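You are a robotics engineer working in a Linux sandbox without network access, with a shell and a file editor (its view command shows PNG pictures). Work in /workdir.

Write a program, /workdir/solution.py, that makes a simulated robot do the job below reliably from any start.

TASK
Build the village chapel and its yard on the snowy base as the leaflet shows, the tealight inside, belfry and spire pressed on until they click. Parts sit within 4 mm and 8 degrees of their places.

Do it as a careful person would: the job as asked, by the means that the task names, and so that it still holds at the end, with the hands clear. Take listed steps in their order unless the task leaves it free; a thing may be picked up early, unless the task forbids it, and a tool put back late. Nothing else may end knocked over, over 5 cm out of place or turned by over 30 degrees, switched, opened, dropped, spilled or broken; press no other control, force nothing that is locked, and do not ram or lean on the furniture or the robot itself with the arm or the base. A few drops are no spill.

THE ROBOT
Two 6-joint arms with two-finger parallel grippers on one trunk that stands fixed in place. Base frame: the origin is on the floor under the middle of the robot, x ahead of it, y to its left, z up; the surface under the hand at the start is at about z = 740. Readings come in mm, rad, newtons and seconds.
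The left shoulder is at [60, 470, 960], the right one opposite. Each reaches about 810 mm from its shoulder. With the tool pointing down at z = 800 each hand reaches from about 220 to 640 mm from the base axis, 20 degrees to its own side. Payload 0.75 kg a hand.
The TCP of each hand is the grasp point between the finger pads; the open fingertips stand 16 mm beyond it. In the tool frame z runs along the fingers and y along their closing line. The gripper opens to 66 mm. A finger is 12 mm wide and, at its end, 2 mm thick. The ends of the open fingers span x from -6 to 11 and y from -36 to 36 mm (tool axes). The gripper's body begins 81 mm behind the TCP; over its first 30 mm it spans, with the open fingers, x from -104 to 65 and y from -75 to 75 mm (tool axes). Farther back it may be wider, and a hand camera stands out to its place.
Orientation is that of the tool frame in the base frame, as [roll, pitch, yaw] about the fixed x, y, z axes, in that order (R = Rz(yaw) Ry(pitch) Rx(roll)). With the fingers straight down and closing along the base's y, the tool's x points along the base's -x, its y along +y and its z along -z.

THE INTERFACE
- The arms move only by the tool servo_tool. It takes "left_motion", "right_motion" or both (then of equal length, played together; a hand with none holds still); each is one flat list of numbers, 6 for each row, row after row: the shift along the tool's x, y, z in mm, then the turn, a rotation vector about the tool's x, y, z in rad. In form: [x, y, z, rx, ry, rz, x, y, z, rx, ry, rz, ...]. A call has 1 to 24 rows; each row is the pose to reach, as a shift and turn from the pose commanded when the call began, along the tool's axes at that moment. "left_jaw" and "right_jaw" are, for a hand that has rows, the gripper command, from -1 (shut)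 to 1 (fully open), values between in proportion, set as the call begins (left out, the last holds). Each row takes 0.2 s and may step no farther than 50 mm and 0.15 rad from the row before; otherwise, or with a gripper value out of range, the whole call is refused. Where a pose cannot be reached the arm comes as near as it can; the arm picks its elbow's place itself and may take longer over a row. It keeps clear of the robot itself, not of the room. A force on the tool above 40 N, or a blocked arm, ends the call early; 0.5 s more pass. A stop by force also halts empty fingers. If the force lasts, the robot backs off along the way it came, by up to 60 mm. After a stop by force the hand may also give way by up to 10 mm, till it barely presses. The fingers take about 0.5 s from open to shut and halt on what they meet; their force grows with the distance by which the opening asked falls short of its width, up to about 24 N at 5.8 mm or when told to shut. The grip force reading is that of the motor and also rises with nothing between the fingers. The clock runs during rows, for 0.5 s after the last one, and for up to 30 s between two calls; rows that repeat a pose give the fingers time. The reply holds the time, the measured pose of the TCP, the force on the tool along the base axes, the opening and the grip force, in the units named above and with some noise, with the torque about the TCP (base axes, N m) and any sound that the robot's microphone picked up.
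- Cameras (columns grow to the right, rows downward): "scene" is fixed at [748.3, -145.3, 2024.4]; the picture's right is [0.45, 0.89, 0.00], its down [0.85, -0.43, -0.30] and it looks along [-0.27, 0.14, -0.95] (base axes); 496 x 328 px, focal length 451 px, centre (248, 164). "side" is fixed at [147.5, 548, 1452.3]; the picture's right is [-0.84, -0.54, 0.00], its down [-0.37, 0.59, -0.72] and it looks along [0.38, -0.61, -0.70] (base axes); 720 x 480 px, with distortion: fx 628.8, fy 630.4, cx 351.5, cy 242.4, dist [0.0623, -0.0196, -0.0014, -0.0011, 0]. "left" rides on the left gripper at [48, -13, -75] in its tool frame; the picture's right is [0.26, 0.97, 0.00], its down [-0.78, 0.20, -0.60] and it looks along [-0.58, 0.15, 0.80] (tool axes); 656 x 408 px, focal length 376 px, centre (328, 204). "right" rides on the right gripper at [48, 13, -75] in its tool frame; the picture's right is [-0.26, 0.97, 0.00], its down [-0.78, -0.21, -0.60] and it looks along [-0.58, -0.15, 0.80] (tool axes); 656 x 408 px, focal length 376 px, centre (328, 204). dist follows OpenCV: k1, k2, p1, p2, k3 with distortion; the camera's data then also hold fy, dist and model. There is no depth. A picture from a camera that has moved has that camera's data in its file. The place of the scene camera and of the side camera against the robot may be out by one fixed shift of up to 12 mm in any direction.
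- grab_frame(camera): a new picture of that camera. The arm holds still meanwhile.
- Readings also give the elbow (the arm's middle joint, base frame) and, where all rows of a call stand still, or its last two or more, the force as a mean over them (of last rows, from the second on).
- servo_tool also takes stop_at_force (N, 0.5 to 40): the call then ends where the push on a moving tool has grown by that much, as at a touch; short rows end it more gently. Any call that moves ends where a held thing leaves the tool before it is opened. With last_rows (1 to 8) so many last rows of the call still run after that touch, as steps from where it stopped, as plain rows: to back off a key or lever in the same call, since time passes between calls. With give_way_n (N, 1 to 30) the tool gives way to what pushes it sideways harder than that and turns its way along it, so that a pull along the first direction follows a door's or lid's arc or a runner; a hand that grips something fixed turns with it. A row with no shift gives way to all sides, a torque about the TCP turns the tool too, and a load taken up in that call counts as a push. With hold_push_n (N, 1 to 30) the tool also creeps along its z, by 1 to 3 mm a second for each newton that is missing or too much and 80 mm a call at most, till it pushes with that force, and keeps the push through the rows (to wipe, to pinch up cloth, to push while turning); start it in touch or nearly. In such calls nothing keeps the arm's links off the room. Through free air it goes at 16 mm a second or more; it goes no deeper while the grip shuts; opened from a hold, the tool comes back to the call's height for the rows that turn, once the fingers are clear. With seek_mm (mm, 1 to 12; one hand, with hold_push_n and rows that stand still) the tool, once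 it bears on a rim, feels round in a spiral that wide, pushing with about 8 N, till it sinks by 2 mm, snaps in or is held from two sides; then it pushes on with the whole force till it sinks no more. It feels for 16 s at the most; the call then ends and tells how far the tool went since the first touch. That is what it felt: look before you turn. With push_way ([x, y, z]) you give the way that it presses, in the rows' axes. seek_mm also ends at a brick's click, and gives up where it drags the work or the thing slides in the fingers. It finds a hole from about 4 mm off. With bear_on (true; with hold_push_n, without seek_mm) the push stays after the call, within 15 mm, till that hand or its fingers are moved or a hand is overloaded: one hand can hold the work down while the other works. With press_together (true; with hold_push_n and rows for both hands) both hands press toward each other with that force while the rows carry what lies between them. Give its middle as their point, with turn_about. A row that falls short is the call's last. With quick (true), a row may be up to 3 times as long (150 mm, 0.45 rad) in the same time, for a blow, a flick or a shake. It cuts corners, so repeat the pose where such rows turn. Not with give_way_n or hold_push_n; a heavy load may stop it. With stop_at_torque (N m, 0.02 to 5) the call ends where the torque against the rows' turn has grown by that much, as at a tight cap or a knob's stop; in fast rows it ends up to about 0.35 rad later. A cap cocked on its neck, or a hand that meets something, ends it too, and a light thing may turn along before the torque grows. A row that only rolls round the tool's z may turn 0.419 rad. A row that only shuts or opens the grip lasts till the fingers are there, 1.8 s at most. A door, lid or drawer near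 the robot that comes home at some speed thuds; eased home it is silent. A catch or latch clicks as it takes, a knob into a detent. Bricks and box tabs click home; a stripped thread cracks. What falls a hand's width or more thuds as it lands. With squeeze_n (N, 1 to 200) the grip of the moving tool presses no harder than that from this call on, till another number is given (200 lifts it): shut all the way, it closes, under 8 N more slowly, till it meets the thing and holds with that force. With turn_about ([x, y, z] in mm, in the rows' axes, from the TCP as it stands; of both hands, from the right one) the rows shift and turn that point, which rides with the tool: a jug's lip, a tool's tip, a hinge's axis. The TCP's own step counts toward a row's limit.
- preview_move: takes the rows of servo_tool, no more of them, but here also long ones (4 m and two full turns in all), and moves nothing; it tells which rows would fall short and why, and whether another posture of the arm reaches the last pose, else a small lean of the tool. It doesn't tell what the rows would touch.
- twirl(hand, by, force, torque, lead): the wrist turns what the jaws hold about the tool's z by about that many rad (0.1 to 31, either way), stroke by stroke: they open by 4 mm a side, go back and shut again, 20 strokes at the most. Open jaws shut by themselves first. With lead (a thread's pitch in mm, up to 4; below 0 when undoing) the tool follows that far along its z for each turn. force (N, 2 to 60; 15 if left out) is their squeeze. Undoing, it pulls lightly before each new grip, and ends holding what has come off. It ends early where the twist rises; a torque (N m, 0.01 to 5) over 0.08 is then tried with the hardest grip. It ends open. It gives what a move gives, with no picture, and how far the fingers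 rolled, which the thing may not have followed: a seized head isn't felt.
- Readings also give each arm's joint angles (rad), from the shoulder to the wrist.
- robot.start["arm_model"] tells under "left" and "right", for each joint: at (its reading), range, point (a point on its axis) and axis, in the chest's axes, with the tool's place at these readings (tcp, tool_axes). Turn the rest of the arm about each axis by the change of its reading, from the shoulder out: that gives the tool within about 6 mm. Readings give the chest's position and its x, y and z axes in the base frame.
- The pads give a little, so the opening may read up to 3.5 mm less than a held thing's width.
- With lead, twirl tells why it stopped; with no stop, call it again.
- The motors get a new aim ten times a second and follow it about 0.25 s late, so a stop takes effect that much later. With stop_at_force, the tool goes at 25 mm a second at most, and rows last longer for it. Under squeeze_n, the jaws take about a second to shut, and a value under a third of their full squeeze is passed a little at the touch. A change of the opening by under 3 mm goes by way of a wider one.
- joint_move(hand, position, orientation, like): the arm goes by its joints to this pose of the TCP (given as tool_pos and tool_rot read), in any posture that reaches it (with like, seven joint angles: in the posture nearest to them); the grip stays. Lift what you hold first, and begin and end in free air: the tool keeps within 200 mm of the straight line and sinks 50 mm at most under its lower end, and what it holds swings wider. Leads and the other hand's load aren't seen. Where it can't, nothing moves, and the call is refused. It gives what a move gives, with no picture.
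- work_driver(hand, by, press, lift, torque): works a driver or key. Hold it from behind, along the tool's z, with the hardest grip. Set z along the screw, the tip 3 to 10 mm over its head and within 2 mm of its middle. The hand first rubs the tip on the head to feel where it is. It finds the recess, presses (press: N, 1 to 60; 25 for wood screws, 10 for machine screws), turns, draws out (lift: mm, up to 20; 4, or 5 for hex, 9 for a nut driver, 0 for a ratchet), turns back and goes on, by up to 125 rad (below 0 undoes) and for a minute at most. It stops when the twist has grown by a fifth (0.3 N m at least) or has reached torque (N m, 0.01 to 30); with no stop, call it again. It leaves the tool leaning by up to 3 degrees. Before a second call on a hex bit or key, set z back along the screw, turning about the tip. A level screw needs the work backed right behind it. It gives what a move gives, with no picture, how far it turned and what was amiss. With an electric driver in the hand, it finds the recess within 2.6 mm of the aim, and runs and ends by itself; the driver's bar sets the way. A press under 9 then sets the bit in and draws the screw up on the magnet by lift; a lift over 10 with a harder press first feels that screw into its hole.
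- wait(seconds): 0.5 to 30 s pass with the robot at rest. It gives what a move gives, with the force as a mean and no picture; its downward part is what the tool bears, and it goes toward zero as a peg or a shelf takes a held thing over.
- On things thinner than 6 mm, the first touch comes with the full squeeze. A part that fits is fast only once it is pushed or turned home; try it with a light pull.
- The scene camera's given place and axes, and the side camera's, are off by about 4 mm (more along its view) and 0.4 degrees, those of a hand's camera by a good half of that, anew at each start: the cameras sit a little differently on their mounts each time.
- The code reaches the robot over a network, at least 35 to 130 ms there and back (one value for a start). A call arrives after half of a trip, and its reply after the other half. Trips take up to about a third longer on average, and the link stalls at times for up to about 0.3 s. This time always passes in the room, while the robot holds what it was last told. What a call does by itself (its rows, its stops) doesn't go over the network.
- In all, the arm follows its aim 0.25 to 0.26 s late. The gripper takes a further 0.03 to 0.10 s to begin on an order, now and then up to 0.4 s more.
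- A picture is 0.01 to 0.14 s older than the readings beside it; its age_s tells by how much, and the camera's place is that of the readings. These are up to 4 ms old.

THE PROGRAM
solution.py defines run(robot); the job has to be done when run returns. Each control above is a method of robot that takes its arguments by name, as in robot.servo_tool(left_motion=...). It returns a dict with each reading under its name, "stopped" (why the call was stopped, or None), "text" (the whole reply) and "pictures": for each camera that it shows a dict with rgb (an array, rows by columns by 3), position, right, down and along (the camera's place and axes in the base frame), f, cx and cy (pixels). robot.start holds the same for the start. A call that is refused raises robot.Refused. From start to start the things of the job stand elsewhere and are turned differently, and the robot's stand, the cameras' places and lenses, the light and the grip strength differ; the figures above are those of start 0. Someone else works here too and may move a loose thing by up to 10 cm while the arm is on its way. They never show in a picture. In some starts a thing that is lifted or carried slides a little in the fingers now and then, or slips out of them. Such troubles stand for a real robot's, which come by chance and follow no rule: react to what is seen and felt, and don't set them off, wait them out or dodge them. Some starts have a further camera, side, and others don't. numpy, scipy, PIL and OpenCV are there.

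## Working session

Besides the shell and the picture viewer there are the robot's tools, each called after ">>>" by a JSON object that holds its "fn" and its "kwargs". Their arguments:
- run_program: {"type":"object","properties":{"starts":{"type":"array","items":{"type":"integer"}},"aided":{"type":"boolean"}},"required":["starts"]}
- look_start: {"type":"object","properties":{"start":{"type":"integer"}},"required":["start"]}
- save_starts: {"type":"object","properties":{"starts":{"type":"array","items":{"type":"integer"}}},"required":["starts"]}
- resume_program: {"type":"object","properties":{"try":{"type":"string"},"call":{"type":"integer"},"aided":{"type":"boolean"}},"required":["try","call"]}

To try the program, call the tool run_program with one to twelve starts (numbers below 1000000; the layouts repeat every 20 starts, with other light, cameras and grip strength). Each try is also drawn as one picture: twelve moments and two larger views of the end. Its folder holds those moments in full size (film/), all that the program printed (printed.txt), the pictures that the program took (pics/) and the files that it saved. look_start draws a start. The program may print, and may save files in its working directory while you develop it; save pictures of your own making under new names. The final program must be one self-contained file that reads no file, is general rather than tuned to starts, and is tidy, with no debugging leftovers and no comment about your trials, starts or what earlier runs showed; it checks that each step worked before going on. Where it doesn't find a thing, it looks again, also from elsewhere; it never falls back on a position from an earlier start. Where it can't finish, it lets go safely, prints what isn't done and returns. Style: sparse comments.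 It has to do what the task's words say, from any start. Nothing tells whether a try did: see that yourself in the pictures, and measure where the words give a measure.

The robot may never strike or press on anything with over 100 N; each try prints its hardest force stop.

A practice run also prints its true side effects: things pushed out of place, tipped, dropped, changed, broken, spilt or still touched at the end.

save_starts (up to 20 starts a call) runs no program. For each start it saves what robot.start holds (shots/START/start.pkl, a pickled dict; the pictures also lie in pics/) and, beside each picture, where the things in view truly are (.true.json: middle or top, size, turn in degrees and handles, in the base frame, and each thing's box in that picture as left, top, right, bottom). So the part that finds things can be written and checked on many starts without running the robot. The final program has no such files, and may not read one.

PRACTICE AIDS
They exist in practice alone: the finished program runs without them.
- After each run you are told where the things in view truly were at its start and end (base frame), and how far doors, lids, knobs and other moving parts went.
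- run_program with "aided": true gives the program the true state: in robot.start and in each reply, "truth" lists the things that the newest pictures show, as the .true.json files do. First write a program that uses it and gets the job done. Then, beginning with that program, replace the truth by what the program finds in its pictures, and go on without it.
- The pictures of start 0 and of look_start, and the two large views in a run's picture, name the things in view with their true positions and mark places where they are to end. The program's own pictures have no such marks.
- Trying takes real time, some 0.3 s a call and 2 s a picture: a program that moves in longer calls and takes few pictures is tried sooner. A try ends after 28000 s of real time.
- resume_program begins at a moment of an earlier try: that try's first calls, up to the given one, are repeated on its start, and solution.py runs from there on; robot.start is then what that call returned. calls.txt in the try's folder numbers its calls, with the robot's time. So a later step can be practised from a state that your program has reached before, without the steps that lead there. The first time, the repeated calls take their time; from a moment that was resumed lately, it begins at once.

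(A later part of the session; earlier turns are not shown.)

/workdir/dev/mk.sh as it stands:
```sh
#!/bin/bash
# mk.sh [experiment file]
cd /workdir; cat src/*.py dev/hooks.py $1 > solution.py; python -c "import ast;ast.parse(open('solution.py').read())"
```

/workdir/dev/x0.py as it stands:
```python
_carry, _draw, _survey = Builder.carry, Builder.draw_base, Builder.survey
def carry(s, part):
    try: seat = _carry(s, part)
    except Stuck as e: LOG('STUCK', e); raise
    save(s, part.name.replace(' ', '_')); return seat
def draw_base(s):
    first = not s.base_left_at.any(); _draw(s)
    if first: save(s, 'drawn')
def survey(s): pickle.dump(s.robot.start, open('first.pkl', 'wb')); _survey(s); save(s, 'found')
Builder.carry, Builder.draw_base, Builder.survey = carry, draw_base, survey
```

```bash
cd /workdir && cat src/g_plan.py; cat dev/hooks.py
```

```text
# ---------------------------------------------------------------- planning

PAD = np.array([2.6, 0, 10.5])  # where the pads bear, in the tool's frame
HOME = np.array([0.1, -0.25, 1.55, 0, 1.55, 0.1])


class Room:
    """What one arm, and what it carries, has to keep clear of."""

    def __init__(self, arm, skip=(), extra=(), alone=False, near=False):
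        world, other = arm.world, arm.other()
        self.arm = arm
        hulls = [(h, np.eye(4), 0) for h in FURNITURE] + [(h, T, 0) for body, T in extra for h in body.hulls]
        hulls += [(h, b.pose(), 0) for b in world.present() if b not in skip and b.root() is not arm for h in b.hulls]
        if not alone:
            parts = other.limbs() + [(f.solids, f.pose()) for f in other.fingers]
            hulls += [(h, T, 0 if near else 12) for solids, T in parts for h in solids]
        hulls = [(h, T, margin + arm.caution) for h, T, margin in hulls]
        self.planes = [(h.planes @ inv(T) - [0, 0, 0, margin]).astype(np.float32) for h, T, margin in hulls]
        self.middles = np.array([apply(T, h.middle) for h, T, _ in hulls])
        self.radii = np.array([h.radius + margin for h, _, margin in hulls])
        self.all, self.first = np.vstack(self.planes), np.cumsum([0] + [len(p) for p in self.planes[:-1]])
        held = [apply(inv(arm.pose()) @ b.pose(), b.cloud()) for b in world.present() if b.root() is arm]
        self.load = np.vstack(held) if held else None

    def distance(self, X, most=30.0):
        middle = (X.min(0) + X.max(0)) / 2
        radius = norm(X - middle).max() + most
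        near = np.maximum.reduceat(self.all[:, :3] @ middle + self.all[:, 3], self.first) < radius
        near = np.flatnonzero(near & (norm(self.middles - middle) < self.radii + radius))
        X = np.vstack([X.T, np.ones(len(X))]).astype(np.float32)
        return min([most] + [(self.planes[i] @ X).max(0).min() for i in near])

    def contains(self, X):
        return np.any([(X @ planes[:, :3].T + planes[:, 3]).max(1) < 0 for planes in self.planes], 0)

    def hand(self, T, gap):
        finger = self.arm.clouds[0] + [0, gap / 2, 0]
        return min(self.distance(apply(T, np.vstack([finger, finger * [1, -1, 1]]))),
                   self.distance(apply(T, self.arm.clouds[1])) - 2)

    def clearance(self, q, gap, loaded=True):
        T = self.arm.pose(q)
        found = [self.hand(T, gap)] + [self.distance(apply(M, X)) for M, X in zip(self.arm.links(q), self.arm.clouds[2:])]
        return min(found + [self.distance(apply(T, self.load))] if loaded and self.load is not None else found)

    def steps(self, a, b, step):
        n = int(abs(b - a) @ [600, 600, 450, 200, 250, 120] / 1.5 / step) + 1
        return [a + (b - a) * (i + 1) / n for i in range(n)]

    def route(self, goal, gap):
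        """Joint angles at the corners of a free way to the goal, or None."""
        arm = self.arm
        nodes = [arm.q, goal, HOME] + retreats(arm, arm.q) + retreats(arm, goal)
        for wide, aside in ((20, 35), (10, 70), (4, 0)):
            way = self.connect(nodes, gap, wide)
            if way or not aside:
                return way
            nodes += [q for end in nodes[:2] for q in sidesteps(arm, end, aside) if self.clearance(q, gap) > wide / 3]

    def connect(self, nodes, gap, wide):
        """The shortest way through some of the nodes, from the first to the second, that is so wide between its ends."""
        ends = [(self.clearance(q, gap), self.arm.pose(q)[:3, 3]) for q in nodes[:2]]

        def free(a, b):
            for q in self.steps(a, b, min(12, wide + 2))[::-1]:
                p = self.arm.pose(q)[:3, 3]
                if self.clearance(q, gap) < min([wide] + [c - 2 + wide * norm(p - tip) / 130 for c, tip in ends]):
                    return False
            return True

        length = norm((np.array(nodes)[:, None] - nodes) * [6, 6, 4, 2, 2, 0.7]) + 0.2
        checked = set()
        while True:
            far, before = dijkstra(length, indices=0, return_predecessors=True)
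            if far[1] == np.inf:
                return None
            way = [1]
            while way[0]:
                way.insert(0, before[way[0]])
            for i, j in zip(way, way[1:]):
                if (i, j) not in checked and not free(nodes[i], nodes[j]):
                    length[i, j] = length[j, i] = np.inf
                    break
                checked.add((i, j))
            else:
                return [nodes[i] for i in way]


def retreats(arm, q):
    """Postures above and behind this one."""
    T = arm.pose(q)
    inward = np.r_[arm.chain.shoulder[:2] - T[:2, 3], 0]
    inward /= norm(inward)
    shifts = [up * EZ + back * inward for up, back in ((25, 0), (60, 0), (110, 15), (170, 40), (230, 90), (120, 130))]
    found = [arm.solve(pose(shift) @ T, q) for shift in shifts + [-70 * T[:3, 2] + 10 * EZ]]
    return [q for q in found if q is not None]


def sidesteps(arm, q, far):
    found = [arm.solve(pose((x, y, up)) @ arm.pose(q), q) for x, y in disc(0, 0, far, 8) for up in (5, far)]
    return [q for q in found if q is not None]


def awkward(q):
    """A cost for postures near full stretch, a straight wrist or a limit."""
    if q is None or not 0.12 < q[4] < 1.8 or abs(q[3]) > 2.2 or abs(q[5]) > 2.85 or q[1] > 1.175:
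        return np.inf
    return (8 * max(0, 0.5 - (q[2] - ELBOW)) ** 2 + 6 * max(0, 0.45 - q[4]) ** 2 + 0.3 * max(0, abs(q[3]) - 1) ** 2
            + max(0, abs(q[5]) - 2.5) + 200 * max(0, q[1] - 1.1) ** 2)


def cramped(clearance):
    return np.inf if clearance < 1.0 else 4 / clearance


ANY_WAY, TWO_WAYS = tuple(range(0, 360, 15)), (0, 180)
ACROSS = turn(EZ, 90)
Grip = namedtuple("Grip", "cost T opening width")
Move = namedtuple("Move", "cost arm grip seat")


def pinch(pads, opening, width, tilts=(0, 125), frame=np.eye(4)):
    """Grips that close along a frame's y, the pads at places (x, z, cost) and the fingers leaning toward +x."""
    return [Grip(cost + (tilt / 60) ** 2 + 0.1 * flip,
                 frame @ pose((x, 0, z)) @ turn(EY, 180 - tilt) @ turn(EZ, 180 * flip) @ pose(-PAD), opening, width)
            for x, z, cost in pads for tilt in range(tilts[0], tilts[1] + 1, 5) for flip in (0, 1)]


def edgewise(xs, z, opening, width):
    """Grips with the fingertips' corners on the edges of a plate that lies flat."""
    return [grip for x in xs for grip in pinch([(-7, z, 2)], opening, width, (35, 140), pose((x, 0, 0)) @ ACROSS)]


class Handling:
    """How a kind of part is held and set in.

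    turns: those that change nothing in its shape; period: the least turn that changes nothing in its looks;
    levels: heights over its place at which it may catch; rise: the height from which it must come straight down;
    rests: the tilts at which it may come to rest; slip: how it may shift in the fingers between two looks.
    """

    def __init__(self, grips, turns=ANY_WAY, period=1, levels=(TAB,), rise=None, rests=()):
        self.grips, self.turns, self.period = sorted(grips, key=lambda grip: grip.cost), turns, period
        self.levels, self.rise, self.rests = levels, rise or levels[0], rests
        self.round = turns == ANY_WAY
        self.slip = spread(0.25, 0.1, 0.25, 0.5, 0.7, 0.25) * (1 if self.round else [1, 0.5, 1, 0.3, 1, 0.5])


LEANING = (90, 0, 20, 40, 60)
GABLE = Handling(pinch([(0, 97, 0), (-14, 87, 0.1), (-24, 77, 0.3), (-44.5, 56, 0.9)], 20, 5, (0, 80))
                 + edgewise((-45.6, 45.6), 59, 14, 9.7), TWO_WAYS, 360, (9.1,), rests=LEANING)
HANDLING = {
    "base": Handling(pinch([(CHAPEL_X, -0.5, 0)], 18.2, 16, (-65, 65), pose((0, -1.1, 0)))  # between slot and recess
                     + pinch([(-64, 0, 1), (32, 0, 1.5)], 15, 10.7, (-45, 45), pose((0, -90.7, 0))), (0,)),  # at the front edge
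    "door gable": GABLE, "window gable": GABLE,
    "wall": Handling(pinch([(0, 52, 0), (12, 53, 0.1), (-12, 53, 0.1), (22, 54, 0.2), (-22, 54, 0.2), (-49, 52, 0.9)],
                           16, 5, (0, 75)) + edgewise((-45.6, 45.6), 24, 14, 9.8),
                     TWO_WAYS, levels=(68, 38.7, 32.6), rise=72, rests=LEANING),
    "fence": Handling(pinch([(0, 29.5, 0), (-12, 29.5, 0.2), (12, 29.5, 0.2), (-24, 29, 0.6), (24, 29, 0.6)], 16, 4, (0, 65))
                      + pinch([(0, 25, 0.6)], OPEN, 56, (0, 65), ACROSS) + edgewise((0,), 25, OPEN, 56), TWO_WAYS, rests=LEANING),
    "roof": Handling(pinch([(x, 72, abs(x) / 40) for x in (-14, -25, -36, -47, 14)], 32, 15.4, (0, 65), ACROSS),
                     TWO_WAYS, levels=(), rise=60, rests=(0,)),
    "tealight": Handling(pinch([(0, 19, 0)], 54, 36), levels=(RECESS,), rests=(0, 90, 132)),
    "belfry": Handling(pinch([(0, 17, 0)], 46, 28), period=60, levels=(12.5,), rests=(0, 90)),
    "spire": Handling(pinch([(0, 10, 0)], 48, 31.4), rests=(0, 110)),
    "tree": Handling(pinch([(0, 24, 0)], 46, 22) + pinch([(0, 42, 3)], 40, 20), rests=(107, 63)),
    "tall tree": Handling(pinch([(0, 23, 0)], 52, 26) + pinch([(0, 52, 3)], 42, 22), rests=(102, 60)),
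    "lantern": Handling(pinch([(0, 73, 0), (-2, 73, 1)], 32, 15), rests=(88,)),
    "snowman": Handling(pinch([(0, 43, 0)], 36, 19) + pinch([(0, 23.6, 3)], 44, 27), period=360, rests=(100, 64)),
}


def backed(T, far):
    """A tool's pose, moved as nearly upward as the plane between its fingers allows."""
    up = EZ - T[2, 1] * T[:3, 1]
    return pose(far * up / norm(up)) @ T


def hold_cost(room, how, where, grip, rise):
    """The cost of holding a part at a place, and of coming there from above."""
    arm, T = room.arm, where @ grip.T
    q = arm.solve(T) if abs(T[2, 1]) < (0.2 if how.round else 0.9) and T[2, 2] < -0.1 else None
    cost = awkward(q)
    if cost < np.inf:
        cost = max(cost, awkward(arm.solve(backed(T, rise), q)))
    if cost < np.inf:
        cost += cramped(min(room.clearance(q, grip.opening, False), room.hand(backed(T, rise / 2), grip.opening) + 2))
    return cost


def plan_move(arm, source, seat, limit=np.inf):
    """The best way for one arm to bring a part from a pose to a seat."""
    how, target = HANDLING[seat.part.kind], seat.pose()
    room, best = Room(arm, [seat.part], alone=True), Move(limit, None, None, None)
    askew = (np.subtract.outer(how.turns, how.turns) % how.period > 0) & (source[2, 2] > 0.9)
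    for grip in how.grips:
        if grip.cost + 0.27 > best.cost:
            break
        here = np.array([hold_cost(room, how, source @ turn(EZ, a), grip, 25) for a in how.turns])
        if grip.cost + here.min() < best.cost:
            there = np.array([hold_cost(room, how, target @ turn(EZ, a), grip, seat.rise + 16) for a in how.turns])
            costs = np.where(askew, np.inf, grip.cost + here[:, None] + there)
            i, j = np.unravel_index(costs.argmin(), costs.shape)
            if costs[i, j] < best.cost:
                best = Move(costs[i, j], arm, grip._replace(T=turn(EZ, how.turns[i]) @ grip.T),
                            seat.turned(how.turns[j] - how.turns[i]))
    return best


def viewpoints(arm, bodies, point, interest=None, distances=(170, 230, 300), heights=(20, 38, 58), avoid=()):
    """Postures that aim a hand's camera at a point; first those where it learns most about the rows of interest."""
    room, world, here, options = Room(arm), arm.world, arm.q, []
    back = turn(EX, -5) @ inv(arm.camera.T)
    for far, up, around in itertools.product(distances, heights, range(0, 360, 20)):
        eye = pose(point) @ turn(EZ, around) @ turn(EY, 90 + up) @ pose((0, 0, -far))
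        found = [arm.solve(eye @ turn(EZ, roll) @ back) for roll in range(0, 360, 30)]
        found = [(awkward(q) + 0.05 * norm(q - here), q) for q in found if q is not None]
        options += sorted(found, key=lambda f: f[0])[:1]
    options = [(cost, q) for cost, q in sorted(options, key=lambda f: f[0])
               if cost < 1.5 and all(norm(q - a) > 0.3 for a in avoid) and room.clearance(q, arm.gap) > 15]
    if interest is None:
        return [q for _, q in options]
    scored, prior = [], np.trace(interest @ world.P @ interest.T)
    for cost, q in options[::len(options) // 24 + 1]:
        arm.q, arm.now = q, None
        learnt = View(world, arm.sample, arm.camera, bodies).promise(interest)
        scored.append((np.log(prior - learnt) + 0.3 * cost, q))
    arm.q, arm.now = here, None
    return [q for _, q in sorted(scored, key=lambda s: s[0])]


# ======== dev hooks
import pickle, time, os
np.set_printoptions(suppress=True, precision=2, linewidth=200)
def heading(T): return np.arctan2(T[1, 0], T[0, 0]) / DEG
def slant(T): return np.arccos(np.clip(T[2, 2], -1, 1)) / DEG
_note = Arm.note
def note(s, r): _note(s, r); s.force = np.array(r[s.side + "_wrist_force"])
Arm.note = note
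class Counted:
    def __init__(s, robot, n=0): s._r, s.n, s.Refused, s.start = robot, n, robot.Refused, robot.start
    def __getattr__(s, k):
        def f(**kw):
            s.n += 1; r = getattr(s._r, k)(**kw)
            if r.get('stopped'): LOG('  STOPPED', r['stopped'])
            if r.get('truth'): s.truth = r['truth']
            return r
        return f
RB = None; T0 = time.time(); LOGF = None
def LOG(*a):
    global LOGF
    if LOGF is None: LOGF = open('log.txt', 'w')
    print(f'[{RB.n if RB else 0} {time.time() - T0:.0f}s]', *[round(x, 2) if isinstance(x, float) else x for x in a], file=LOGF, flush=True)
def dump(b):
    w = b.world
    idx = {id(f): i for i, f in enumerate(w.frames)}
    fr = [({k: v for k, v in f.__dict__.items() if k in ('error', 'q', 'command', 'friction', 'friction_doubt', 'gap', 'force')} if isinstance(f, Arm) else
           dict(T=f.T, parent=None if f.parent is None else idx[id(f.parent)], name=f.name)) for f in w.frames]
    import copy
    return copy.deepcopy(dict(P=w.P, frames=fr, n=RB.n if RB else 0, extra={k: v for k, v in b.__dict__.items() if isinstance(v, (list, dict, set, float, int, str, np.ndarray)) and k != 'arms'}))
def restore(b, d):
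    w = b.world; w.P = d['P'].copy()
    for f, x in zip(w.frames, d['frames']):
        if isinstance(f, Arm): f.__dict__.update(x); f.now = None; f.caution = 0
        else: f.T, f.parent = x['T'], None if x['parent'] is None else w.frames[x['parent']]
    b.__dict__.update(d['extra'])
def save(b, name): pickle.dump(dump(b), open(f'st_{name}.pkl', 'wb')); LOG('saved', name)
BUILD = None
_init = Builder.__init__
def init(s, robot):
    global BUILD
    _init(s, robot); BUILD = s
Builder.__init__ = init
_pinit = Picture.__init__
def pinit(s, data): _pinit(s, data); s.n = RB.n if RB else 0; s.data = data
Picture.__init__ = pinit
_fit = View.fit
def fit(v):
    if RB is not None:
        os.makedirs('v', exist_ok=True)
        names = [getattr(x, 'name', 'finger') for x in v.bodies]
        k = len([f for f in os.listdir('v') if f.startswith(f'{v.pic.n:04d}') and f.endswith('pkl')])
        tag = f'v/{v.pic.n:04d}_{k}'
        d = dict(v.pic.data); d['rgb'] = cv2.imencode('.png', d['rgb'])[1] if k == 0 else None
        pickle.dump(dict(state=dump(BUILD), pic=d, cam=v.world.frames.index(v.frames[0]), bodies=names), open(tag + '.pkl', 'wb'))
    before = [inv(v.poses[0]) @ T for T in v.poses[1:]]
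    share = _fit(v)
    if RB is not None:
        side = getattr(v.frames[0].parent, 'side', 'scene')
        if not share: LOG('  view', f'{v.pic.n}_{k}', side, names, None)
        else:
            per = [f'{n}:{v.met[(v.E.owner == i) & ~v.E.crease].sum()}/{((v.E.owner == i) & ~v.E.crease).sum()}' for i, n in enumerate(names)]
            LOG('  view', f'{v.pic.n}_{k}', side, ' '.join(per), f'|u| {norm(v.u):.1f} moved', between(before[0], inv(v.poses[0]) @ v.poses[1]) * [1, 1, 1, 57.3, 57.3, 57.3])
            im = (255 * (v.pic.rgb / 255) ** 0.8).astype(np.uint8)[:, :, ::-1].copy()
            for u, m in zip(v.pixels(v.E)[0], v.met): cv2.circle(im, tuple(np.round(u * 8).astype(int)), 5, (0, 255, 0) if m else (255, 0, 255), -1, cv2.LINE_AA, 3)
            cv2.imwrite(tag + '.jpg', im, [cv2.IMWRITE_JPEG_QUALITY, 92])
    return share
View.fit = fit
_follow = Arm.follow
def follow(s, path, *a, **k):
    ok = _follow(s, path, *a, **k)
    LOG('  move', s.side, ok, 'at', s.pose()[:3, 3].round(1), 'miss', s.pose()[:3, 3] - s.pose(path[-1])[:3, 3], 'dq', ((s.q - path[-1]) * 1000).round(0), 'F', s.force, 'gap', s.gap)
    return ok
Arm.follow = follow
_run = run
def run(robot):
    global RB
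    RB = Counted(robot)
    try: (dev if 'dev' in globals() else _run)(RB)
    finally:
        if BUILD: save(BUILD, 'end')
def resumed(robot, path):
    d = pickle.load(open('/workdir/runs/' + path, 'rb')); robot.n = d['n']
    st = pickle.load(open('/workdir/shots/0/start.pkl', 'rb'))
    import glob
    first = {}
    for f in sorted(glob.glob('/workdir/runs/' + path.split('/')[0] + '/first.pkl')): st = pickle.load(open(f, 'rb'))
    now = robot.start; robot.start = st
    pickle.dump(st, open('first.pkl', 'wb'))
    b = Builder(robot); restore(b, d); return b
def fresh(robot):
    pickle.dump(robot.start, open('first.pkl', 'wb')); return Builder(robot)
def foot(b, part, angle=0):
    return between(b.target(part, angle), part.pose()) * [1, 1, 1, 57.3, 57.3, 57.3]
def doubt(b, part):
    J = part.against(b.base); return np.sqrt(np.diag(J @ b.world.P @ J.T))
SENT = []
_send = Arm.send
def send(s, commands, *a, **k):
    q0, c0, t0 = s.q, s.command, getattr(s, 'reply', {}).get('time', 0)
    ok = _send(s, commands, *a, **k); r = s.reply
    SENT.append(dict(n=RB.n, side=s.side, q0=q0, c0=c0, cs=np.array(commands), q=s.q, t=r['time'], F=np.r_[r[s.side + '_wrist_force'], r[s.side + '_torque']], Fm=r.get(s.side + '_mean force'), ok=ok))
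    more = [l for l in r['text'].splitlines() if not l.startswith(('left_', 'right_', 'chest', 'time')) and 'joints allow' not in l]
    odd = {k: v for k, v in r.items() if not k.startswith(('left', 'right', 'chest', 'time', 'text', 'pictures', 'stopped', 'truth'))}
    if more or odd: LOG('  text', more, odd)
    return ok
Arm.send = send
_save = save
def save(b, name): _save(b, name); pickle.dump(SENT, open('sent.pkl', 'wb'))
def resumed_any(robot, pattern):
    """pick the saved state whose arms stand as they do now"""
    import glob
    qs = [Chain(s).read(robot.start, s) for s in SIDES]; best = (9, None)
    for f in glob.glob('/workdir/runs/' + pattern):
        d = pickle.load(open(f, 'rb')); A = [x['q'] for x in d['frames'] if 'q' in x]
        best = min(best, (norm(A[0] - qs[0]) + norm(A[1] - qs[1]), f))
    print('resumed', best)
    return resumed(robot, best[1][len('/workdir/runs/'):])
```

```bash
cd /workdir && sh dev/mk.sh dev/x0.py && cat dev/sum.py
```

```text
import sys,re,glob
for d in sorted(sum((glob.glob(f'runs/{a}*') for a in sys.argv[1:]),[]), key=lambda d:(d[:8],int(d.split('start')[1]))):
    out=[];pecks=0;flags=''
    for l in open(d+'/log.txt'):
        m=re.match(r'\[(\d+) (\d+)s\] (.*)',l)
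        if not m: continue
        n,t,x=m.groups()
        if x.startswith('peck'): pecks+=1
        elif x.startswith('PLACED'):
            name=x[7:x.index('[')].strip(); seen=x[x.index('['):x.index(']')]
            seen=''.join({'True':'+','False':'-','None':'.'}[s.strip()] for s in seen[1:].split(','))
            out.append(f"{name.replace(' ','')[:4]}{name[-1] if name[-1].isdigit() else ''}:{pecks}{'' if seen=='++' else seen}"); pecks=0
        elif x.startswith(('LOST','BACK','STUCK','NOTE')): out.append(f'<{n} {x[:70]}>')
        elif 'NOTE pivot' in x: out.append(f'<{n} pivot {x[7:34]}>')
        elif x.startswith('ROOF') and abs(float(x[5:]))>1.5: out.append(f'<{x}>')
        elif 'STOPPED' in x: out.append(f'<{n} {x.strip()[:60]}>')
        elif 'heard' in x and 'snap' not in x: out.append(f'<{n} {x.strip()[:40]}>')
        elif x.startswith('spot') and int(n)>30: out.append(f'<{n} {x[:22]}>')
    print(d[5:],f'{t}s',' '.join(out))
```

>>> {"fn": "run_program", "kwargs": {"starts": [89,90,91,92,93,94,95,96]}}

```text
start 89: the program ran to its end; ended at 1241 s after 775 calls; force stops 0; side effects: none; picture: runs/051_start89/film.png
truly, at the start (base frame, mm): snowy base middle [493.0, -25.0, 750.0], turned -81.0 degrees; battery tealight middle [330.0, -208.0, 761.0], turned -95.0 degrees; door gable middle [566.0, 219.0, 804.0], turned -89.0 degrees; window gable middle [605.0, 220.0, 804.0], turned -89.0 degrees; chapel wall middle [488.0, 217.0, 778.0], turned -89.0 degrees; chapel wall middle [527.0, 218.0, 778.0], turned -89.0 degrees; snowy roof middle [573.0, -248.0, 784.0], turned -90.0 degrees; picket fence middle [332.0, 214.0, 766.0], turned -89.0 degrees; picket fence middle [371.0, 215.0, 766.0], turned -89.0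 degrees; picket fence middle [410.0, 216.0, 766.0], turned -89.0 degrees; picket fence middle [449.0, 217.0, 766.0], turned -89.0 degrees; snowman middle [288.0, 100.0, 776.0], turned -88.0 degrees; brush tree middle [290.0, 40.0, 781.0], turned -88.0 degrees; brush tree middle [292.0, -20.0, 781.0], turned -88.0 degrees; street lantern middle [294.0, -80.0, 790.0], turned -88.0 degrees; tall brush tree middle [296.0, -140.0, 796.0], turned -88.0 degrees
truly, at the end (base frame, mm): snowy base middle [473.0, -15.0, 750.0], turned -79.0 degrees; battery tealight middle [493.0, 8.0, 770.0], turned -175.0 degrees; door gable middle [457.0, 2.0, 807.0], turned -79.0 degrees; window gable middle [530.0, 16.0, 807.0], turned -79.0 degrees; chapel wall middle [501.0, -27.0, 792.0], turned 11.0 degrees; chapel wall middle [486.0, 46.0, 792.0], turned 11.0 degrees; snowy roof middle [494.0, 9.0, 849.0], turned -79.0 degrees; picket fence middle [453.0, -134.0, 769.0], turned -169.0 degrees; picket fence middle [400.0, -70.0, 769.0], turned 101.0 degrees; picket fence middle [379.0, 39.0, 769.0], turned -79.0 degrees; picket fence middle [410.0, 87.0, 769.0], turned -169.0 degrees; snowman middle [443.0, -72.0, 779.0], turned -79.0 degrees; brush tree middle [517.0, 101.0, 784.0], turned 26.0 degrees; brush tree middle [506.0, -107.0, 784.0], turned 71.0 degrees; street lantern middle [414.0, 47.0, 793.0], turned -2.0 degrees; tall brush tree middle [555.0, -81.0, 799.0], turned -169.0 degrees
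The chapel and its yard are built.

start 90: the program ran to its end; ended at 1048 s after 684 calls; force stops 0; side effects: none; picture: runs/051_start90/film.png
truly, at the start (base frame, mm): snowy base middle [504.0, -12.0, 750.0], turned -92.0 degrees; battery tealight middle [320.0, -242.0, 761.0], turned -55.0 degrees; door gable middle [573.0, 198.0, 804.0], turned -95.0 degrees; window gable middle [612.0, 195.0, 804.0], turned -95.0 degrees; chapel wall middle [495.0, 204.0, 778.0], turned -95.0 degrees; chapel wall middle [534.0, 201.0, 778.0], turned -95.0 degrees; snowy roof middle [566.0, -237.0, 784.0], turned -97.0 degrees; picket fence middle [340.0, 216.0, 766.0], turned -95.0 degrees; picket fence middle [378.0, 213.0, 766.0], turned -95.0 degrees; picket fence middle [417.0, 210.0, 766.0], turned -95.0 degrees; picket fence middle [456.0, 207.0, 766.0], turned -95.0 degrees; snowman middle [339.0, 79.0, 776.0], turned -90.0 degrees; brush tree middle [339.0, 19.0, 781.0], turned -90.0 degrees; brush tree middle [339.0, -41.0, 781.0], turned -90.0 degrees; street lantern middle [339.0, -101.0, 790.0], turned -90.0 degrees; tall brush tree middle [339.0, -161.0, 796.0], turned -90.0 degrees
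truly, at the end (base frame, mm): snowy base middle [504.0, -11.0, 750.0], turned -92.0 degrees; battery tealight middle [531.0, 8.0, 770.0], turned 153.0 degrees; door gable middle [494.0, 10.0, 807.0], turned -92.0 degrees; window gable middle [568.0, 7.0, 807.0], turned -92.0 degrees; chapel wall middle [529.0, -29.0, 792.0], turned -2.0 degrees; chapel wall middle [532.0, 45.0, 792.0], turned -2.0 degrees; snowy roof middle [531.0, 8.0, 849.0], turned -92.0 degrees; picket fence middle [459.0, -122.0, 769.0], turned 178.0 degrees; picket fence middle [421.0, -49.0, 769.0], turned 88.0 degrees; picket fence middle [424.0, 63.0, 769.0], turned 88.0 degrees; picket fence middle [466.0, 103.0, 769.0], turned -2.0 degrees; snowman middle [463.0, -60.0, 779.0], turned -92.0 degrees; brush tree middle [573.0, 92.0, 784.0], turned 118.0 degrees; brush tree middle [517.0, -107.0, 784.0], turned 118.0 degrees; street lantern middle [461.0, 62.0, 793.0], turned -20.0 degrees; tall brush tree middle [569.0, -94.0, 799.0], turned -107.0 degrees
The chapel and its yard are built.

start 91: the program ran to its end; ended at 1037 s after 699 calls; force stops 0; side effects: none; picture: runs/051_start91/film.png
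truly, at the start (base frame, mm): snowy base middle [478.0, -6.0, 750.0], turned -91.0 degrees; battery tealight middle [348.0, -295.0, 761.0], turned -92.0 degrees; door gable middle [560.0, 202.0, 804.0], turned -94.0 degrees; window gable middle [599.0, 199.0, 804.0], turned -94.0 degrees; chapel wall middle [482.0, 207.0, 778.0], turned -94.0 degrees; chapel wall middle [521.0, 204.0, 778.0], turned -94.0 degrees; snowy roof middle [587.0, -238.0, 784.0], turned -95.0 degrees; picket fence middle [327.0, 218.0, 766.0], turned -94.0 degrees; picket fence middle [366.0, 216.0, 766.0], turned -94.0 degrees; picket fence middle [404.0, 213.0, 766.0], turned -94.0 degrees; picket fence middle [443.0, 210.0, 766.0], turned -94.0 degrees; snowman middle [295.0, 78.0, 776.0], turned -91.0 degrees; brush tree middle [294.0, 18.0, 781.0], turned -91.0 degrees; brush tree middle [293.0, -42.0, 781.0], turned -91.0 degrees; street lantern middle [292.0, -102.0, 790.0], turned -91.0 degrees; tall brush tree middle [291.0, -162.0, 796.0], turned -91.0 degrees
truly, at the end (base frame, mm): snowy base middle [483.0, -7.0, 750.0], turned -91.0 degrees; battery tealight middle [509.0, 13.0, 770.0], turned 162.0 degrees; door gable middle [472.0, 13.0, 807.0], turned -91.0 degrees; window gable middle [546.0, 12.0, 807.0], turned -91.0 degrees; chapel wall middle [508.0, -25.0, 792.0], turned -1.0 degrees; chapel wall middle [510.0, 49.0, 792.0], turned -1.0 degrees; snowy roof middle [509.0, 12.0, 849.0], turned -91.0 degrees; picket fence middle [439.0, -119.0, 769.0], turned 179.0 degrees; picket fence middle [401.0, -46.0, 769.0], turned -91.0 degrees; picket fence middle [402.0, 67.0, 769.0], turned -91.0 degrees; picket fence middle [444.0, 106.0, 769.0], turned -1.0 degrees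; snowman middle [442.0, -56.0, 779.0], turned -91.0 degrees; brush tree middle [550.0, 97.0, 784.0], turned -76.0 degrees; brush tree middle [497.0, -103.0, 784.0], turned 133.0 degrees; street lantern middle [439.0, 65.0, 793.0], turned -14.0 degrees; tall brush tree middle [550.0, -88.0, 799.0], turned -106.0 degrees
The chapel and its yard are built.

start 92: the program ran to its end; ended at 1042 s after 689 calls; force stops 0; side effects: none; picture: runs/051_start92/film.png
truly, at the start (base frame, mm): snowy base middle [484.0, -24.0, 750.0], turned -100.0 degrees; battery tealight middle [373.0, -230.0, 761.0], turned -82.0 degrees; door gable middle [546.0, 193.0, 804.0], turned -90.0 degrees; window gable middle [585.0, 192.0, 804.0], turned -90.0 degrees; chapel wall middle [468.0, 193.0, 778.0], turned -90.0 degrees; chapel wall middle [507.0, 193.0, 778.0], turned -90.0 degrees; snowy roof middle [573.0, -248.0, 784.0], turned -90.0 degrees; picket fence middle [312.0, 195.0, 766.0], turned -90.0 degrees; picket fence middle [351.0, 194.0, 766.0], turned -90.0 degrees; picket fence middle [390.0, 194.0, 766.0], turned -90.0 degrees; picket fence middle [429.0, 194.0, 766.0], turned -90.0 degrees; snowman middle [320.0, 90.0, 776.0], turned -89.0 degrees; brush tree middle [321.0, 30.0, 781.0], turned -89.0 degrees; brush tree middle [323.0, -30.0, 781.0], turned -89.0 degrees; street lantern middle [324.0, -90.0, 790.0], turned -89.0 degrees; tall brush tree middle [326.0, -150.0, 796.0], turned -89.0 degrees
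truly, at the end (base frame, mm): snowy base middle [468.0, -11.0, 750.0], turned -100.0 degrees; battery tealight middle [497.0, 5.0, 770.0], turned 89.0 degrees; door gable middle [460.0, 11.0, 807.0], turned -100.0 degrees; window gable middle [533.0, -2.0, 807.0], turned -100.0 degrees; chapel wall middle [490.0, -32.0, 792.0], turned -10.0 degrees; chapel wall middle [503.0, 40.0, 792.0], turned -10.0 degrees; snowy roof middle [498.0, 4.0, 849.0], turned -100.0 degrees; picket fence middle [407.0, -115.0, 769.0], turned 170.0 degrees; picket fence middle [381.0, -37.0, 769.0], turned 80.0 degrees; picket fence middle [400.0, 74.0, 769.0], turned -100.0 degrees; picket fence middle [447.0, 107.0, 769.0], turned -10.0 degrees; snowman middle [421.0, -53.0, 779.0], turned -100.0 degrees; brush tree middle [551.0, 82.0, 784.0], turned 110.0 degrees; brush tree middle [468.0, -108.0, 784.0], turned 95.0 degrees; street lantern middle [436.0, 67.0, 793.0], turned -25.0 degrees; tall brush tree middle [521.0, -102.0, 799.0], turned -100.0 degrees
The chapel and its yard are built.

start 93: the program ran to its end; ended at 1177 s after 767 calls; force stops 0; side effects: none; picture: runs/051_start93/film.png
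truly, at the start (base frame, mm): snowy base middle [500.0, -11.0, 750.0], turned -95.0 degrees; battery tealight middle [372.0, -286.0, 761.0], turned -88.0 degrees; door gable middle [596.0, 208.0, 804.0], turned -92.0 degrees; window gable middle [635.0, 206.0, 804.0], turned -92.0 degrees; chapel wall middle [518.0, 210.0, 778.0], turned -92.0 degrees; chapel wall middle [557.0, 209.0, 778.0], turned -92.0 degrees; snowy roof middle [547.0, -232.0, 784.0], turned -89.0 degrees; picket fence middle [362.0, 215.0, 766.0], turned -92.0 degrees; picket fence middle [401.0, 213.0, 766.0], turned -92.0 degrees; picket fence middle [440.0, 212.0, 766.0], turned -92.0 degrees; picket fence middle [479.0, 211.0, 766.0], turned -92.0 degrees; snowman middle [303.0, 54.0, 776.0], turned -94.0 degrees; brush tree middle [299.0, -6.0, 781.0], turned -94.0 degrees; brush tree middle [295.0, -66.0, 781.0], turned -94.0 degrees; street lantern middle [292.0, -126.0, 790.0], turned -94.0 degrees; tall brush tree middle [288.0, -185.0, 796.0], turned -94.0 degrees
truly, at the end (base frame, mm): snowy base middle [475.0, -8.0, 750.0], turned -95.0 degrees; battery tealight middle [503.0, 10.0, 770.0], turned -167.0 degrees; door gable middle [466.0, 13.0, 807.0], turned -95.0 degrees; window gable middle [539.0, 6.0, 807.0], turned -95.0 degrees; chapel wall middle [499.0, -27.0, 792.0], turned -5.0 degrees; chapel wall middle [506.0, 46.0, 792.0], turned -5.0 degrees; snowy roof middle [503.0, 9.0, 849.0], turned -95.0 degrees; picket fence middle [423.0, -117.0, 769.0], turned -5.0 degrees; picket fence middle [390.0, -41.0, 769.0], turned -95.0 degrees; picket fence middle [401.0, 71.0, 769.0], turned -95.0 degrees; picket fence middle [444.0, 108.0, 769.0], turned -5.0 degrees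; snowman middle [431.0, -54.0, 779.0], turned -97.0 degrees; brush tree middle [550.0, 91.0, 784.0], turned -66.0 degrees; brush tree middle [482.0, -105.0, 784.0], turned 100.0 degrees; street lantern middle [436.0, 67.0, 793.0], turned -35.0 degrees; tall brush tree middle [536.0, -94.0, 799.0], turned 54.0 degrees
The chapel and its yard are built.

start 94: the program ran to its end; ended at 1173 s after 762 calls; force stops 0; side effects: none; picture: runs/051_start94/film.png
truly, at the start (base frame, mm): snowy base middle [545.0, -8.0, 750.0], turned -94.0 degrees; battery tealight middle [351.0, -257.0, 761.0], turned -89.0 degrees; door gable middle [592.0, 216.0, 804.0], turned -91.0 degrees; window gable middle [631.0, 215.0, 804.0], turned -91.0 degrees; chapel wall middle [514.0, 218.0, 778.0], turned -91.0 degrees; chapel wall middle [553.0, 217.0, 778.0], turned -91.0 degrees; snowy roof middle [567.0, -235.0, 784.0], turned -84.0 degrees; picket fence middle [358.0, 221.0, 766.0], turned -91.0 degrees; picket fence middle [397.0, 220.0, 766.0], turned -91.0 degrees; picket fence middle [436.0, 219.0, 766.0], turned -91.0 degrees; picket fence middle [475.0, 219.0, 766.0], turned -91.0 degrees; snowman middle [351.0, 50.0, 776.0], turned -91.0 degrees; brush tree middle [350.0, -10.0, 781.0], turned -91.0 degrees; brush tree middle [350.0, -70.0, 781.0], turned -91.0 degrees; street lantern middle [349.0, -130.0, 790.0], turned -91.0 degrees; tall brush tree middle [349.0, -190.0, 796.0], turned -91.0 degrees
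truly, at the end (base frame, mm): snowy base middle [508.0, -4.0, 750.0], turned -92.0 degrees; battery tealight middle [534.0, 16.0, 770.0], turned -121.0 degrees; door gable middle [497.0, 17.0, 807.0], turned -92.0 degrees; window gable middle [571.0, 14.0, 807.0], turned -92.0 degrees; chapel wall middle [533.0, -22.0, 792.0], turned -2.0 degrees; chapel wall middle [535.0, 52.0, 792.0], turned -2.0 degrees; snowy roof middle [535.0, 15.0, 850.0], turned -92.0 degrees; picket fence middle [462.0, -115.0, 769.0], turned 178.0 degrees; picket fence middle [424.0, -41.0, 769.0], turned -92.0 degrees; picket fence middle [428.0, 71.0, 769.0], turned -92.0 degrees; picket fence middle [470.0, 111.0, 769.0], turned -2.0 degrees; snowman middle [466.0, -52.0, 779.0], turned -93.0 degrees; brush tree middle [577.0, 99.0, 784.0], turned -167.0 degrees; brush tree middle [520.0, -100.0, 784.0], turned 133.0 degrees; street lantern middle [465.0, 70.0, 793.0], turned -17.0 degrees; tall brush tree middle [573.0, -86.0, 799.0], turned 178.0 degrees
The chapel and its yard are built.

start 95: the program ran to its end; ended at 1038 s after 680 calls; force stops 0; side effects: none; picture: runs/051_start95/film.png
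truly, at the start (base frame, mm): snowy base middle [479.0, -35.0, 750.0], turned -91.0 degrees; battery tealight middle [370.0, -277.0, 761.0], turned -95.0 degrees; door gable middle [520.0, 214.0, 804.0], turned -89.0 degrees; window gable middle [559.0, 214.0, 804.0], turned -89.0 degrees; chapel wall middle [442.0, 213.0, 778.0], turned -89.0 degrees; chapel wall middle [481.0, 213.0, 778.0], turned -89.0 degrees; snowy roof middle [573.0, -248.0, 784.0], turned -90.0 degrees; picket fence middle [286.0, 211.0, 766.0], turned -89.0 degrees; picket fence middle [325.0, 212.0, 766.0], turned -89.0 degrees; picket fence middle [364.0, 212.0, 766.0], turned -89.0 degrees; picket fence middle [403.0, 213.0, 766.0], turned -89.0 degrees; snowman middle [313.0, 114.0, 776.0], turned -86.0 degrees; brush tree middle [317.0, 54.0, 781.0], turned -86.0 degrees; brush tree middle [321.0, -6.0, 781.0], turned -86.0 degrees; street lantern middle [326.0, -66.0, 790.0], turned -86.0 degrees; tall brush tree middle [330.0, -125.0, 796.0], turned -86.0 degrees
truly, at the end (base frame, mm): snowy base middle [480.0, -36.0, 750.0], turned -91.0 degrees; battery tealight middle [505.0, -16.0, 770.0], turned 24.0 degrees; door gable middle [468.0, -15.0, 807.0], turned -91.0 degrees; window gable middle [543.0, -17.0, 807.0], turned -91.0 degrees; chapel wall middle [505.0, -53.0, 792.0], turned -1.0 degrees; chapel wall middle [506.0, 21.0, 792.0], turned -1.0 degrees; snowy roof middle [507.0, -16.0, 850.0], turned -91.0 degrees; picket fence middle [436.0, -148.0, 769.0], turned 179.0 degrees; picket fence middle [397.0, -74.0, 769.0], turned 89.0 degrees; picket fence middle [399.0, 38.0, 769.0], turned 89.0 degrees; picket fence middle [440.0, 78.0, 769.0], turned 179.0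 degrees; snowman middle [439.0, -85.0, 779.0], turned -91.0 degrees; brush tree middle [547.0, 69.0, 784.0], turned 14.0 degrees; brush tree middle [494.0, -132.0, 784.0], turned 44.0 degrees; street lantern middle [436.0, 37.0, 793.0], turned -18.0 degrees; tall brush tree middle [547.0, -117.0, 799.0], turned -76.0 degrees
The chapel and its yard are built.

start 96: the program ran to its end; ended at 993 s after 656 calls; force stops 0; side effects: none; picture: runs/051_start96/film.png
truly, at the start (base frame, mm): snowy base middle [474.0, -24.0, 750.0], turned -94.0 degrees; battery tealight middle [308.0, -284.0, 761.0], turned -86.0 degrees; door gable middle [581.0, 200.0, 804.0], turned -86.0 degrees; window gable middle [620.0, 203.0, 804.0], turned -86.0 degrees; chapel wall middle [503.0, 195.0, 778.0], turned -86.0 degrees; chapel wall middle [542.0, 197.0, 778.0], turned -86.0 degrees; snowy roof middle [594.0, -242.0, 784.0], turned -85.0 degrees; picket fence middle [347.0, 184.0, 766.0], turned -86.0 degrees; picket fence middle [386.0, 187.0, 766.0], turned -86.0 degrees; picket fence middle [425.0, 190.0, 766.0], turned -86.0 degrees; picket fence middle [464.0, 192.0, 766.0], turned -86.0 degrees; snowman middle [310.0, 84.0, 776.0], turned -87.0 degrees; brush tree middle [314.0, 24.0, 781.0], turned -87.0 degrees; brush tree middle [317.0, -36.0, 781.0], turned -87.0 degrees; street lantern middle [321.0, -96.0, 790.0], turned -87.0 degrees; tall brush tree middle [324.0, -156.0, 796.0], turned -87.0 degrees
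truly, at the end (base frame, mm): snowy base middle [475.0, -24.0, 750.0], turned -93.0 degrees; battery tealight middle [501.0, -5.0, 770.0], turned 179.0 degrees; door gable middle [465.0, -3.0, 807.0], turned -93.0 degrees; window gable middle [538.0, -8.0, 807.0], turned -93.0 degrees; chapel wall middle [499.0, -43.0, 792.0], turned -4.0 degrees; chapel wall middle [503.0, 31.0, 792.0], turned -4.0 degrees; snowy roof middle [502.0, -5.0, 850.0], turned -94.0 degrees; picket fence middle [426.0, -134.0, 769.0], turned 177.0 degrees; picket fence middle [389.0, -60.0, 769.0], turned -93.0 degrees; picket fence middle [397.0, 52.0, 769.0], turned -94.0 degrees; picket fence middle [440.0, 91.0, 769.0], turned -3.0 degrees; snowman middle [432.0, -71.0, 779.0], turned -94.0 degrees; brush tree middle [546.0, 78.0, 784.0], turned 72.0 degrees; brush tree middle [485.0, -121.0, 784.0], turned 131.0 degrees; street lantern middle [433.0, 50.0, 793.0], turned -18.0 degrees; tall brush tree middle [538.0, -108.0, 799.0], turned -125.0 degrees
The chapel and its yard are built.
```

```bash
cd /workdir && python dev/sum.py 051 | sed -E 's/<[0-9]+ pivot [^>]*> //g'; cat runs/051_start89/printed.txt | tail -5
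```

```text
051_start89 900s <50 spot tealight [(np.flo> teal:1 door:8 wind:1 wall1:3+. wall2:4 roof:0 belf:1 spir:1+. tree1:1 tree2:1 tall:1 lant:1 snow:1 fenc1:1 fenc1:1 fenc2:1 fenc2:1 fenc3:1 fenc4:1 <765 NOTE confirm fence 2 False [ 0.48 -0.33 -0.38 -0.09 -0.1   0.21]>
051_start90 777s teal:1 door:1 wind:1 wall1:3+- wall2:3+. roof:0 <ROOF 1.94> belf:2 <ROOF 1.95> spir:1+. tree1:2 tree2:1 tall:1 lant:1 snow:1 fenc1:1 fenc2:1 fenc3:1 fenc4:1
051_start91 775s teal:1 door:1 wind:1+- wall1:3+. wall2:3 roof:0 belf:1 spir:1+. tree1:1 tree2:3 tall:13+- lant:1 snow:2 fenc1:1 fenc2:1 fenc3:1 fenc4:1
051_start92 798s teal:1 door:1 wind:1 wall1:3+- wall2:3+- roof:0 <ROOF 2.08> belf:1 <ROOF 2.0> spir:1+. tree1:1 tree2:1 tall:1 lant:1 snow:1 fenc1:1 fenc2:5 fenc3:1 fenc4:1
051_start93 893s teal:2 door:3 wind:1 wall1:3+- wall2:3+. roof:0 <ROOF 4.32> belf:1 spir:1+. tree1:2 tree2:2 tall:1 lant:2 snow:1 fenc1:5 fenc1:2 fenc2:6 fenc3:2 fenc4:1+-
051_start94 884s teal:1+- door:3 wind:1 wall1:3+- wall2:8+. roof:0 <ROOF 3.92> belf:1 <ROOF 1.97> spir:1+. tree1:1-+ tree2:1 tall:2-+ lant:1 snow:1 fenc1:1 fenc1:1+- fenc2:1 fenc3:1 fenc4:1 <742 NOTE confirm fence 1 False [-0.17 -0.15 -0.15  0.18 -0.14  0.09]> <753 NOTE confirm fence 4 False [ 0.03  0.28 -0.05  0.   -0.03 -0.1 ]>
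051_start95 759s teal:1 door:1 wind:8 wall1:3 wall2:3+. roof:0 <ROOF 3.33> <ROOF 2.01> belf:1 spir:1+. tree1:1 tree2:1 tall:1 lant:1 snow:1 fenc1:1 fenc2:2 fenc3:1 fenc4:1
051_start96 745s teal:1 door:1 wind:1 wall1:3 wall2:3 roof:0 <ROOF 1.92> <ROOF 1.76> belf:1 spir:1+. tree1:1 tree2:1 tall:1+- lant:1 snow:1 fenc1:1 fenc2:1 fenc3:1 fenc4:1
The chapel and its yard are built.
```

View /workdir/runs/051_start89/film.png

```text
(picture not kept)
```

```bash
cd /workdir && cat dev/xd.py; grep -n "DRAW" runs/046_start82/log.txt runs/051_*/log.txt | cut -c1-220; cat runs/040_start82/printed.txt | tail -3; wc -l runs/040_start82/calls.txt; ls runs/040_start82
```

```text
exec(open('/workdir/dev/x0.py').read())
DROP = {}
_deliver = Builder.deliver
def deliver(s, arm, seat):
    f = DROP.pop(seat.part.name, None)
    if f is not None:
        if f > 0:
            way = Room(arm).route(arm.solve(seat.tool(seat.rise + 25)), arm.gap)
            path = [a + (b - a) * t for a, b in zip(way, way[1:]) for t in np.linspace(0, 1, 8)[1:]]
            P = np.array([arm.pose(q)[:3, 3] for q in path]); d = norm(P[:, :2] - P[0, :2]); k = np.argmax(d >= f * d[-1])
            arm.follow(path[:k + 1])
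        LOG('NOTE drop', seat.part.name, f, seat.part.pose()[:3, 3])
        arm.set_jaw(min(66, arm.gap + 5)); arm.set_jaw(0); s.check_hold(arm)
    return _deliver(s, arm, seat)
Builder.deliver = deliver
def dev(robot):
    b = resumed_any(robot, PATTERN); rs = np.random.RandomState(int(1000 * abs(b.base.T[0, 3])) % 10000 + SEED)
    b.base_left_at = b.base.pose()[:3, 3]
    for name in NAMES:
        DROP[name] = max(0, rs.uniform(-0.4, 0.9))
        try: b.carry(b.world[name]); print(name, 'ok')
        except Stuck as e:
            print(name, e); b.stand_clear()
            robot.grab_frame(camera='scene')
            if name in CHAPEL: break
    b.stand_clear()
runs/046_start82/log.txt:41:[25 48s] DRAW [493.13 -26.99 760.08] [-42.   0.   0.] ('right', array([-20. ,  -1.1,  -0.5]), 20, array([-42.,   0.,   0.]))
runs/051_start89/log.txt:43:[25 59s] DRAW [490.35 -21.48 759.97] [-22.66  10.57   0.  ] ('left', array([-20. ,  -1.1,  -0.5]), 20, array([-22.66,  10.57,   0.  ]))
runs/051_start92/log.txt:44:[25 71s] DRAW [481.29 -37.04 759.98] [-16.85  14.14   0.  ] ('right', array([-20. ,  -1.1,  -0.5]), 15, array([-16.85,  14.14,   0.  ]))
runs/051_start92/log.txt:56:[38 84s] DRAW [481.8  -36.59 760.  ] [-17.36  13.69  -0.02] ('right', array([-20. ,  -1.1,  -0.5]), 15, array([-17.36,  13.69,  -0.02]))
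runs/051_start93/log.txt:43:[25 71s] DRAW [507.11  -9.56 759.91] [-24.45   5.2    0.  ] ('right', array([-20. ,  -1.1,  -0.5]), 25, array([-24.45,   5.2 ,   0.  ]))
runs/051_start94/log.txt:43:[25 65s] DRAW [543.16  -8.21 759.88] [-42.   0.   0.] ('left', array([-64. , -90.7,   0. ]), 0, array([-42.,   0.,   0.]))
Stopped, because there is no way to hold the door gable. Not in place: door gable, window gable, wall 1, wall 2, roof, belfry, spire, tree 1, tree 2, tall tree, lantern, snowman, fence 1, fence 2, fence 3, fence 4.
69 runs/040_start82/calls.txt
calls.txt
film
film.png
pics
printed.txt
solution.py
```

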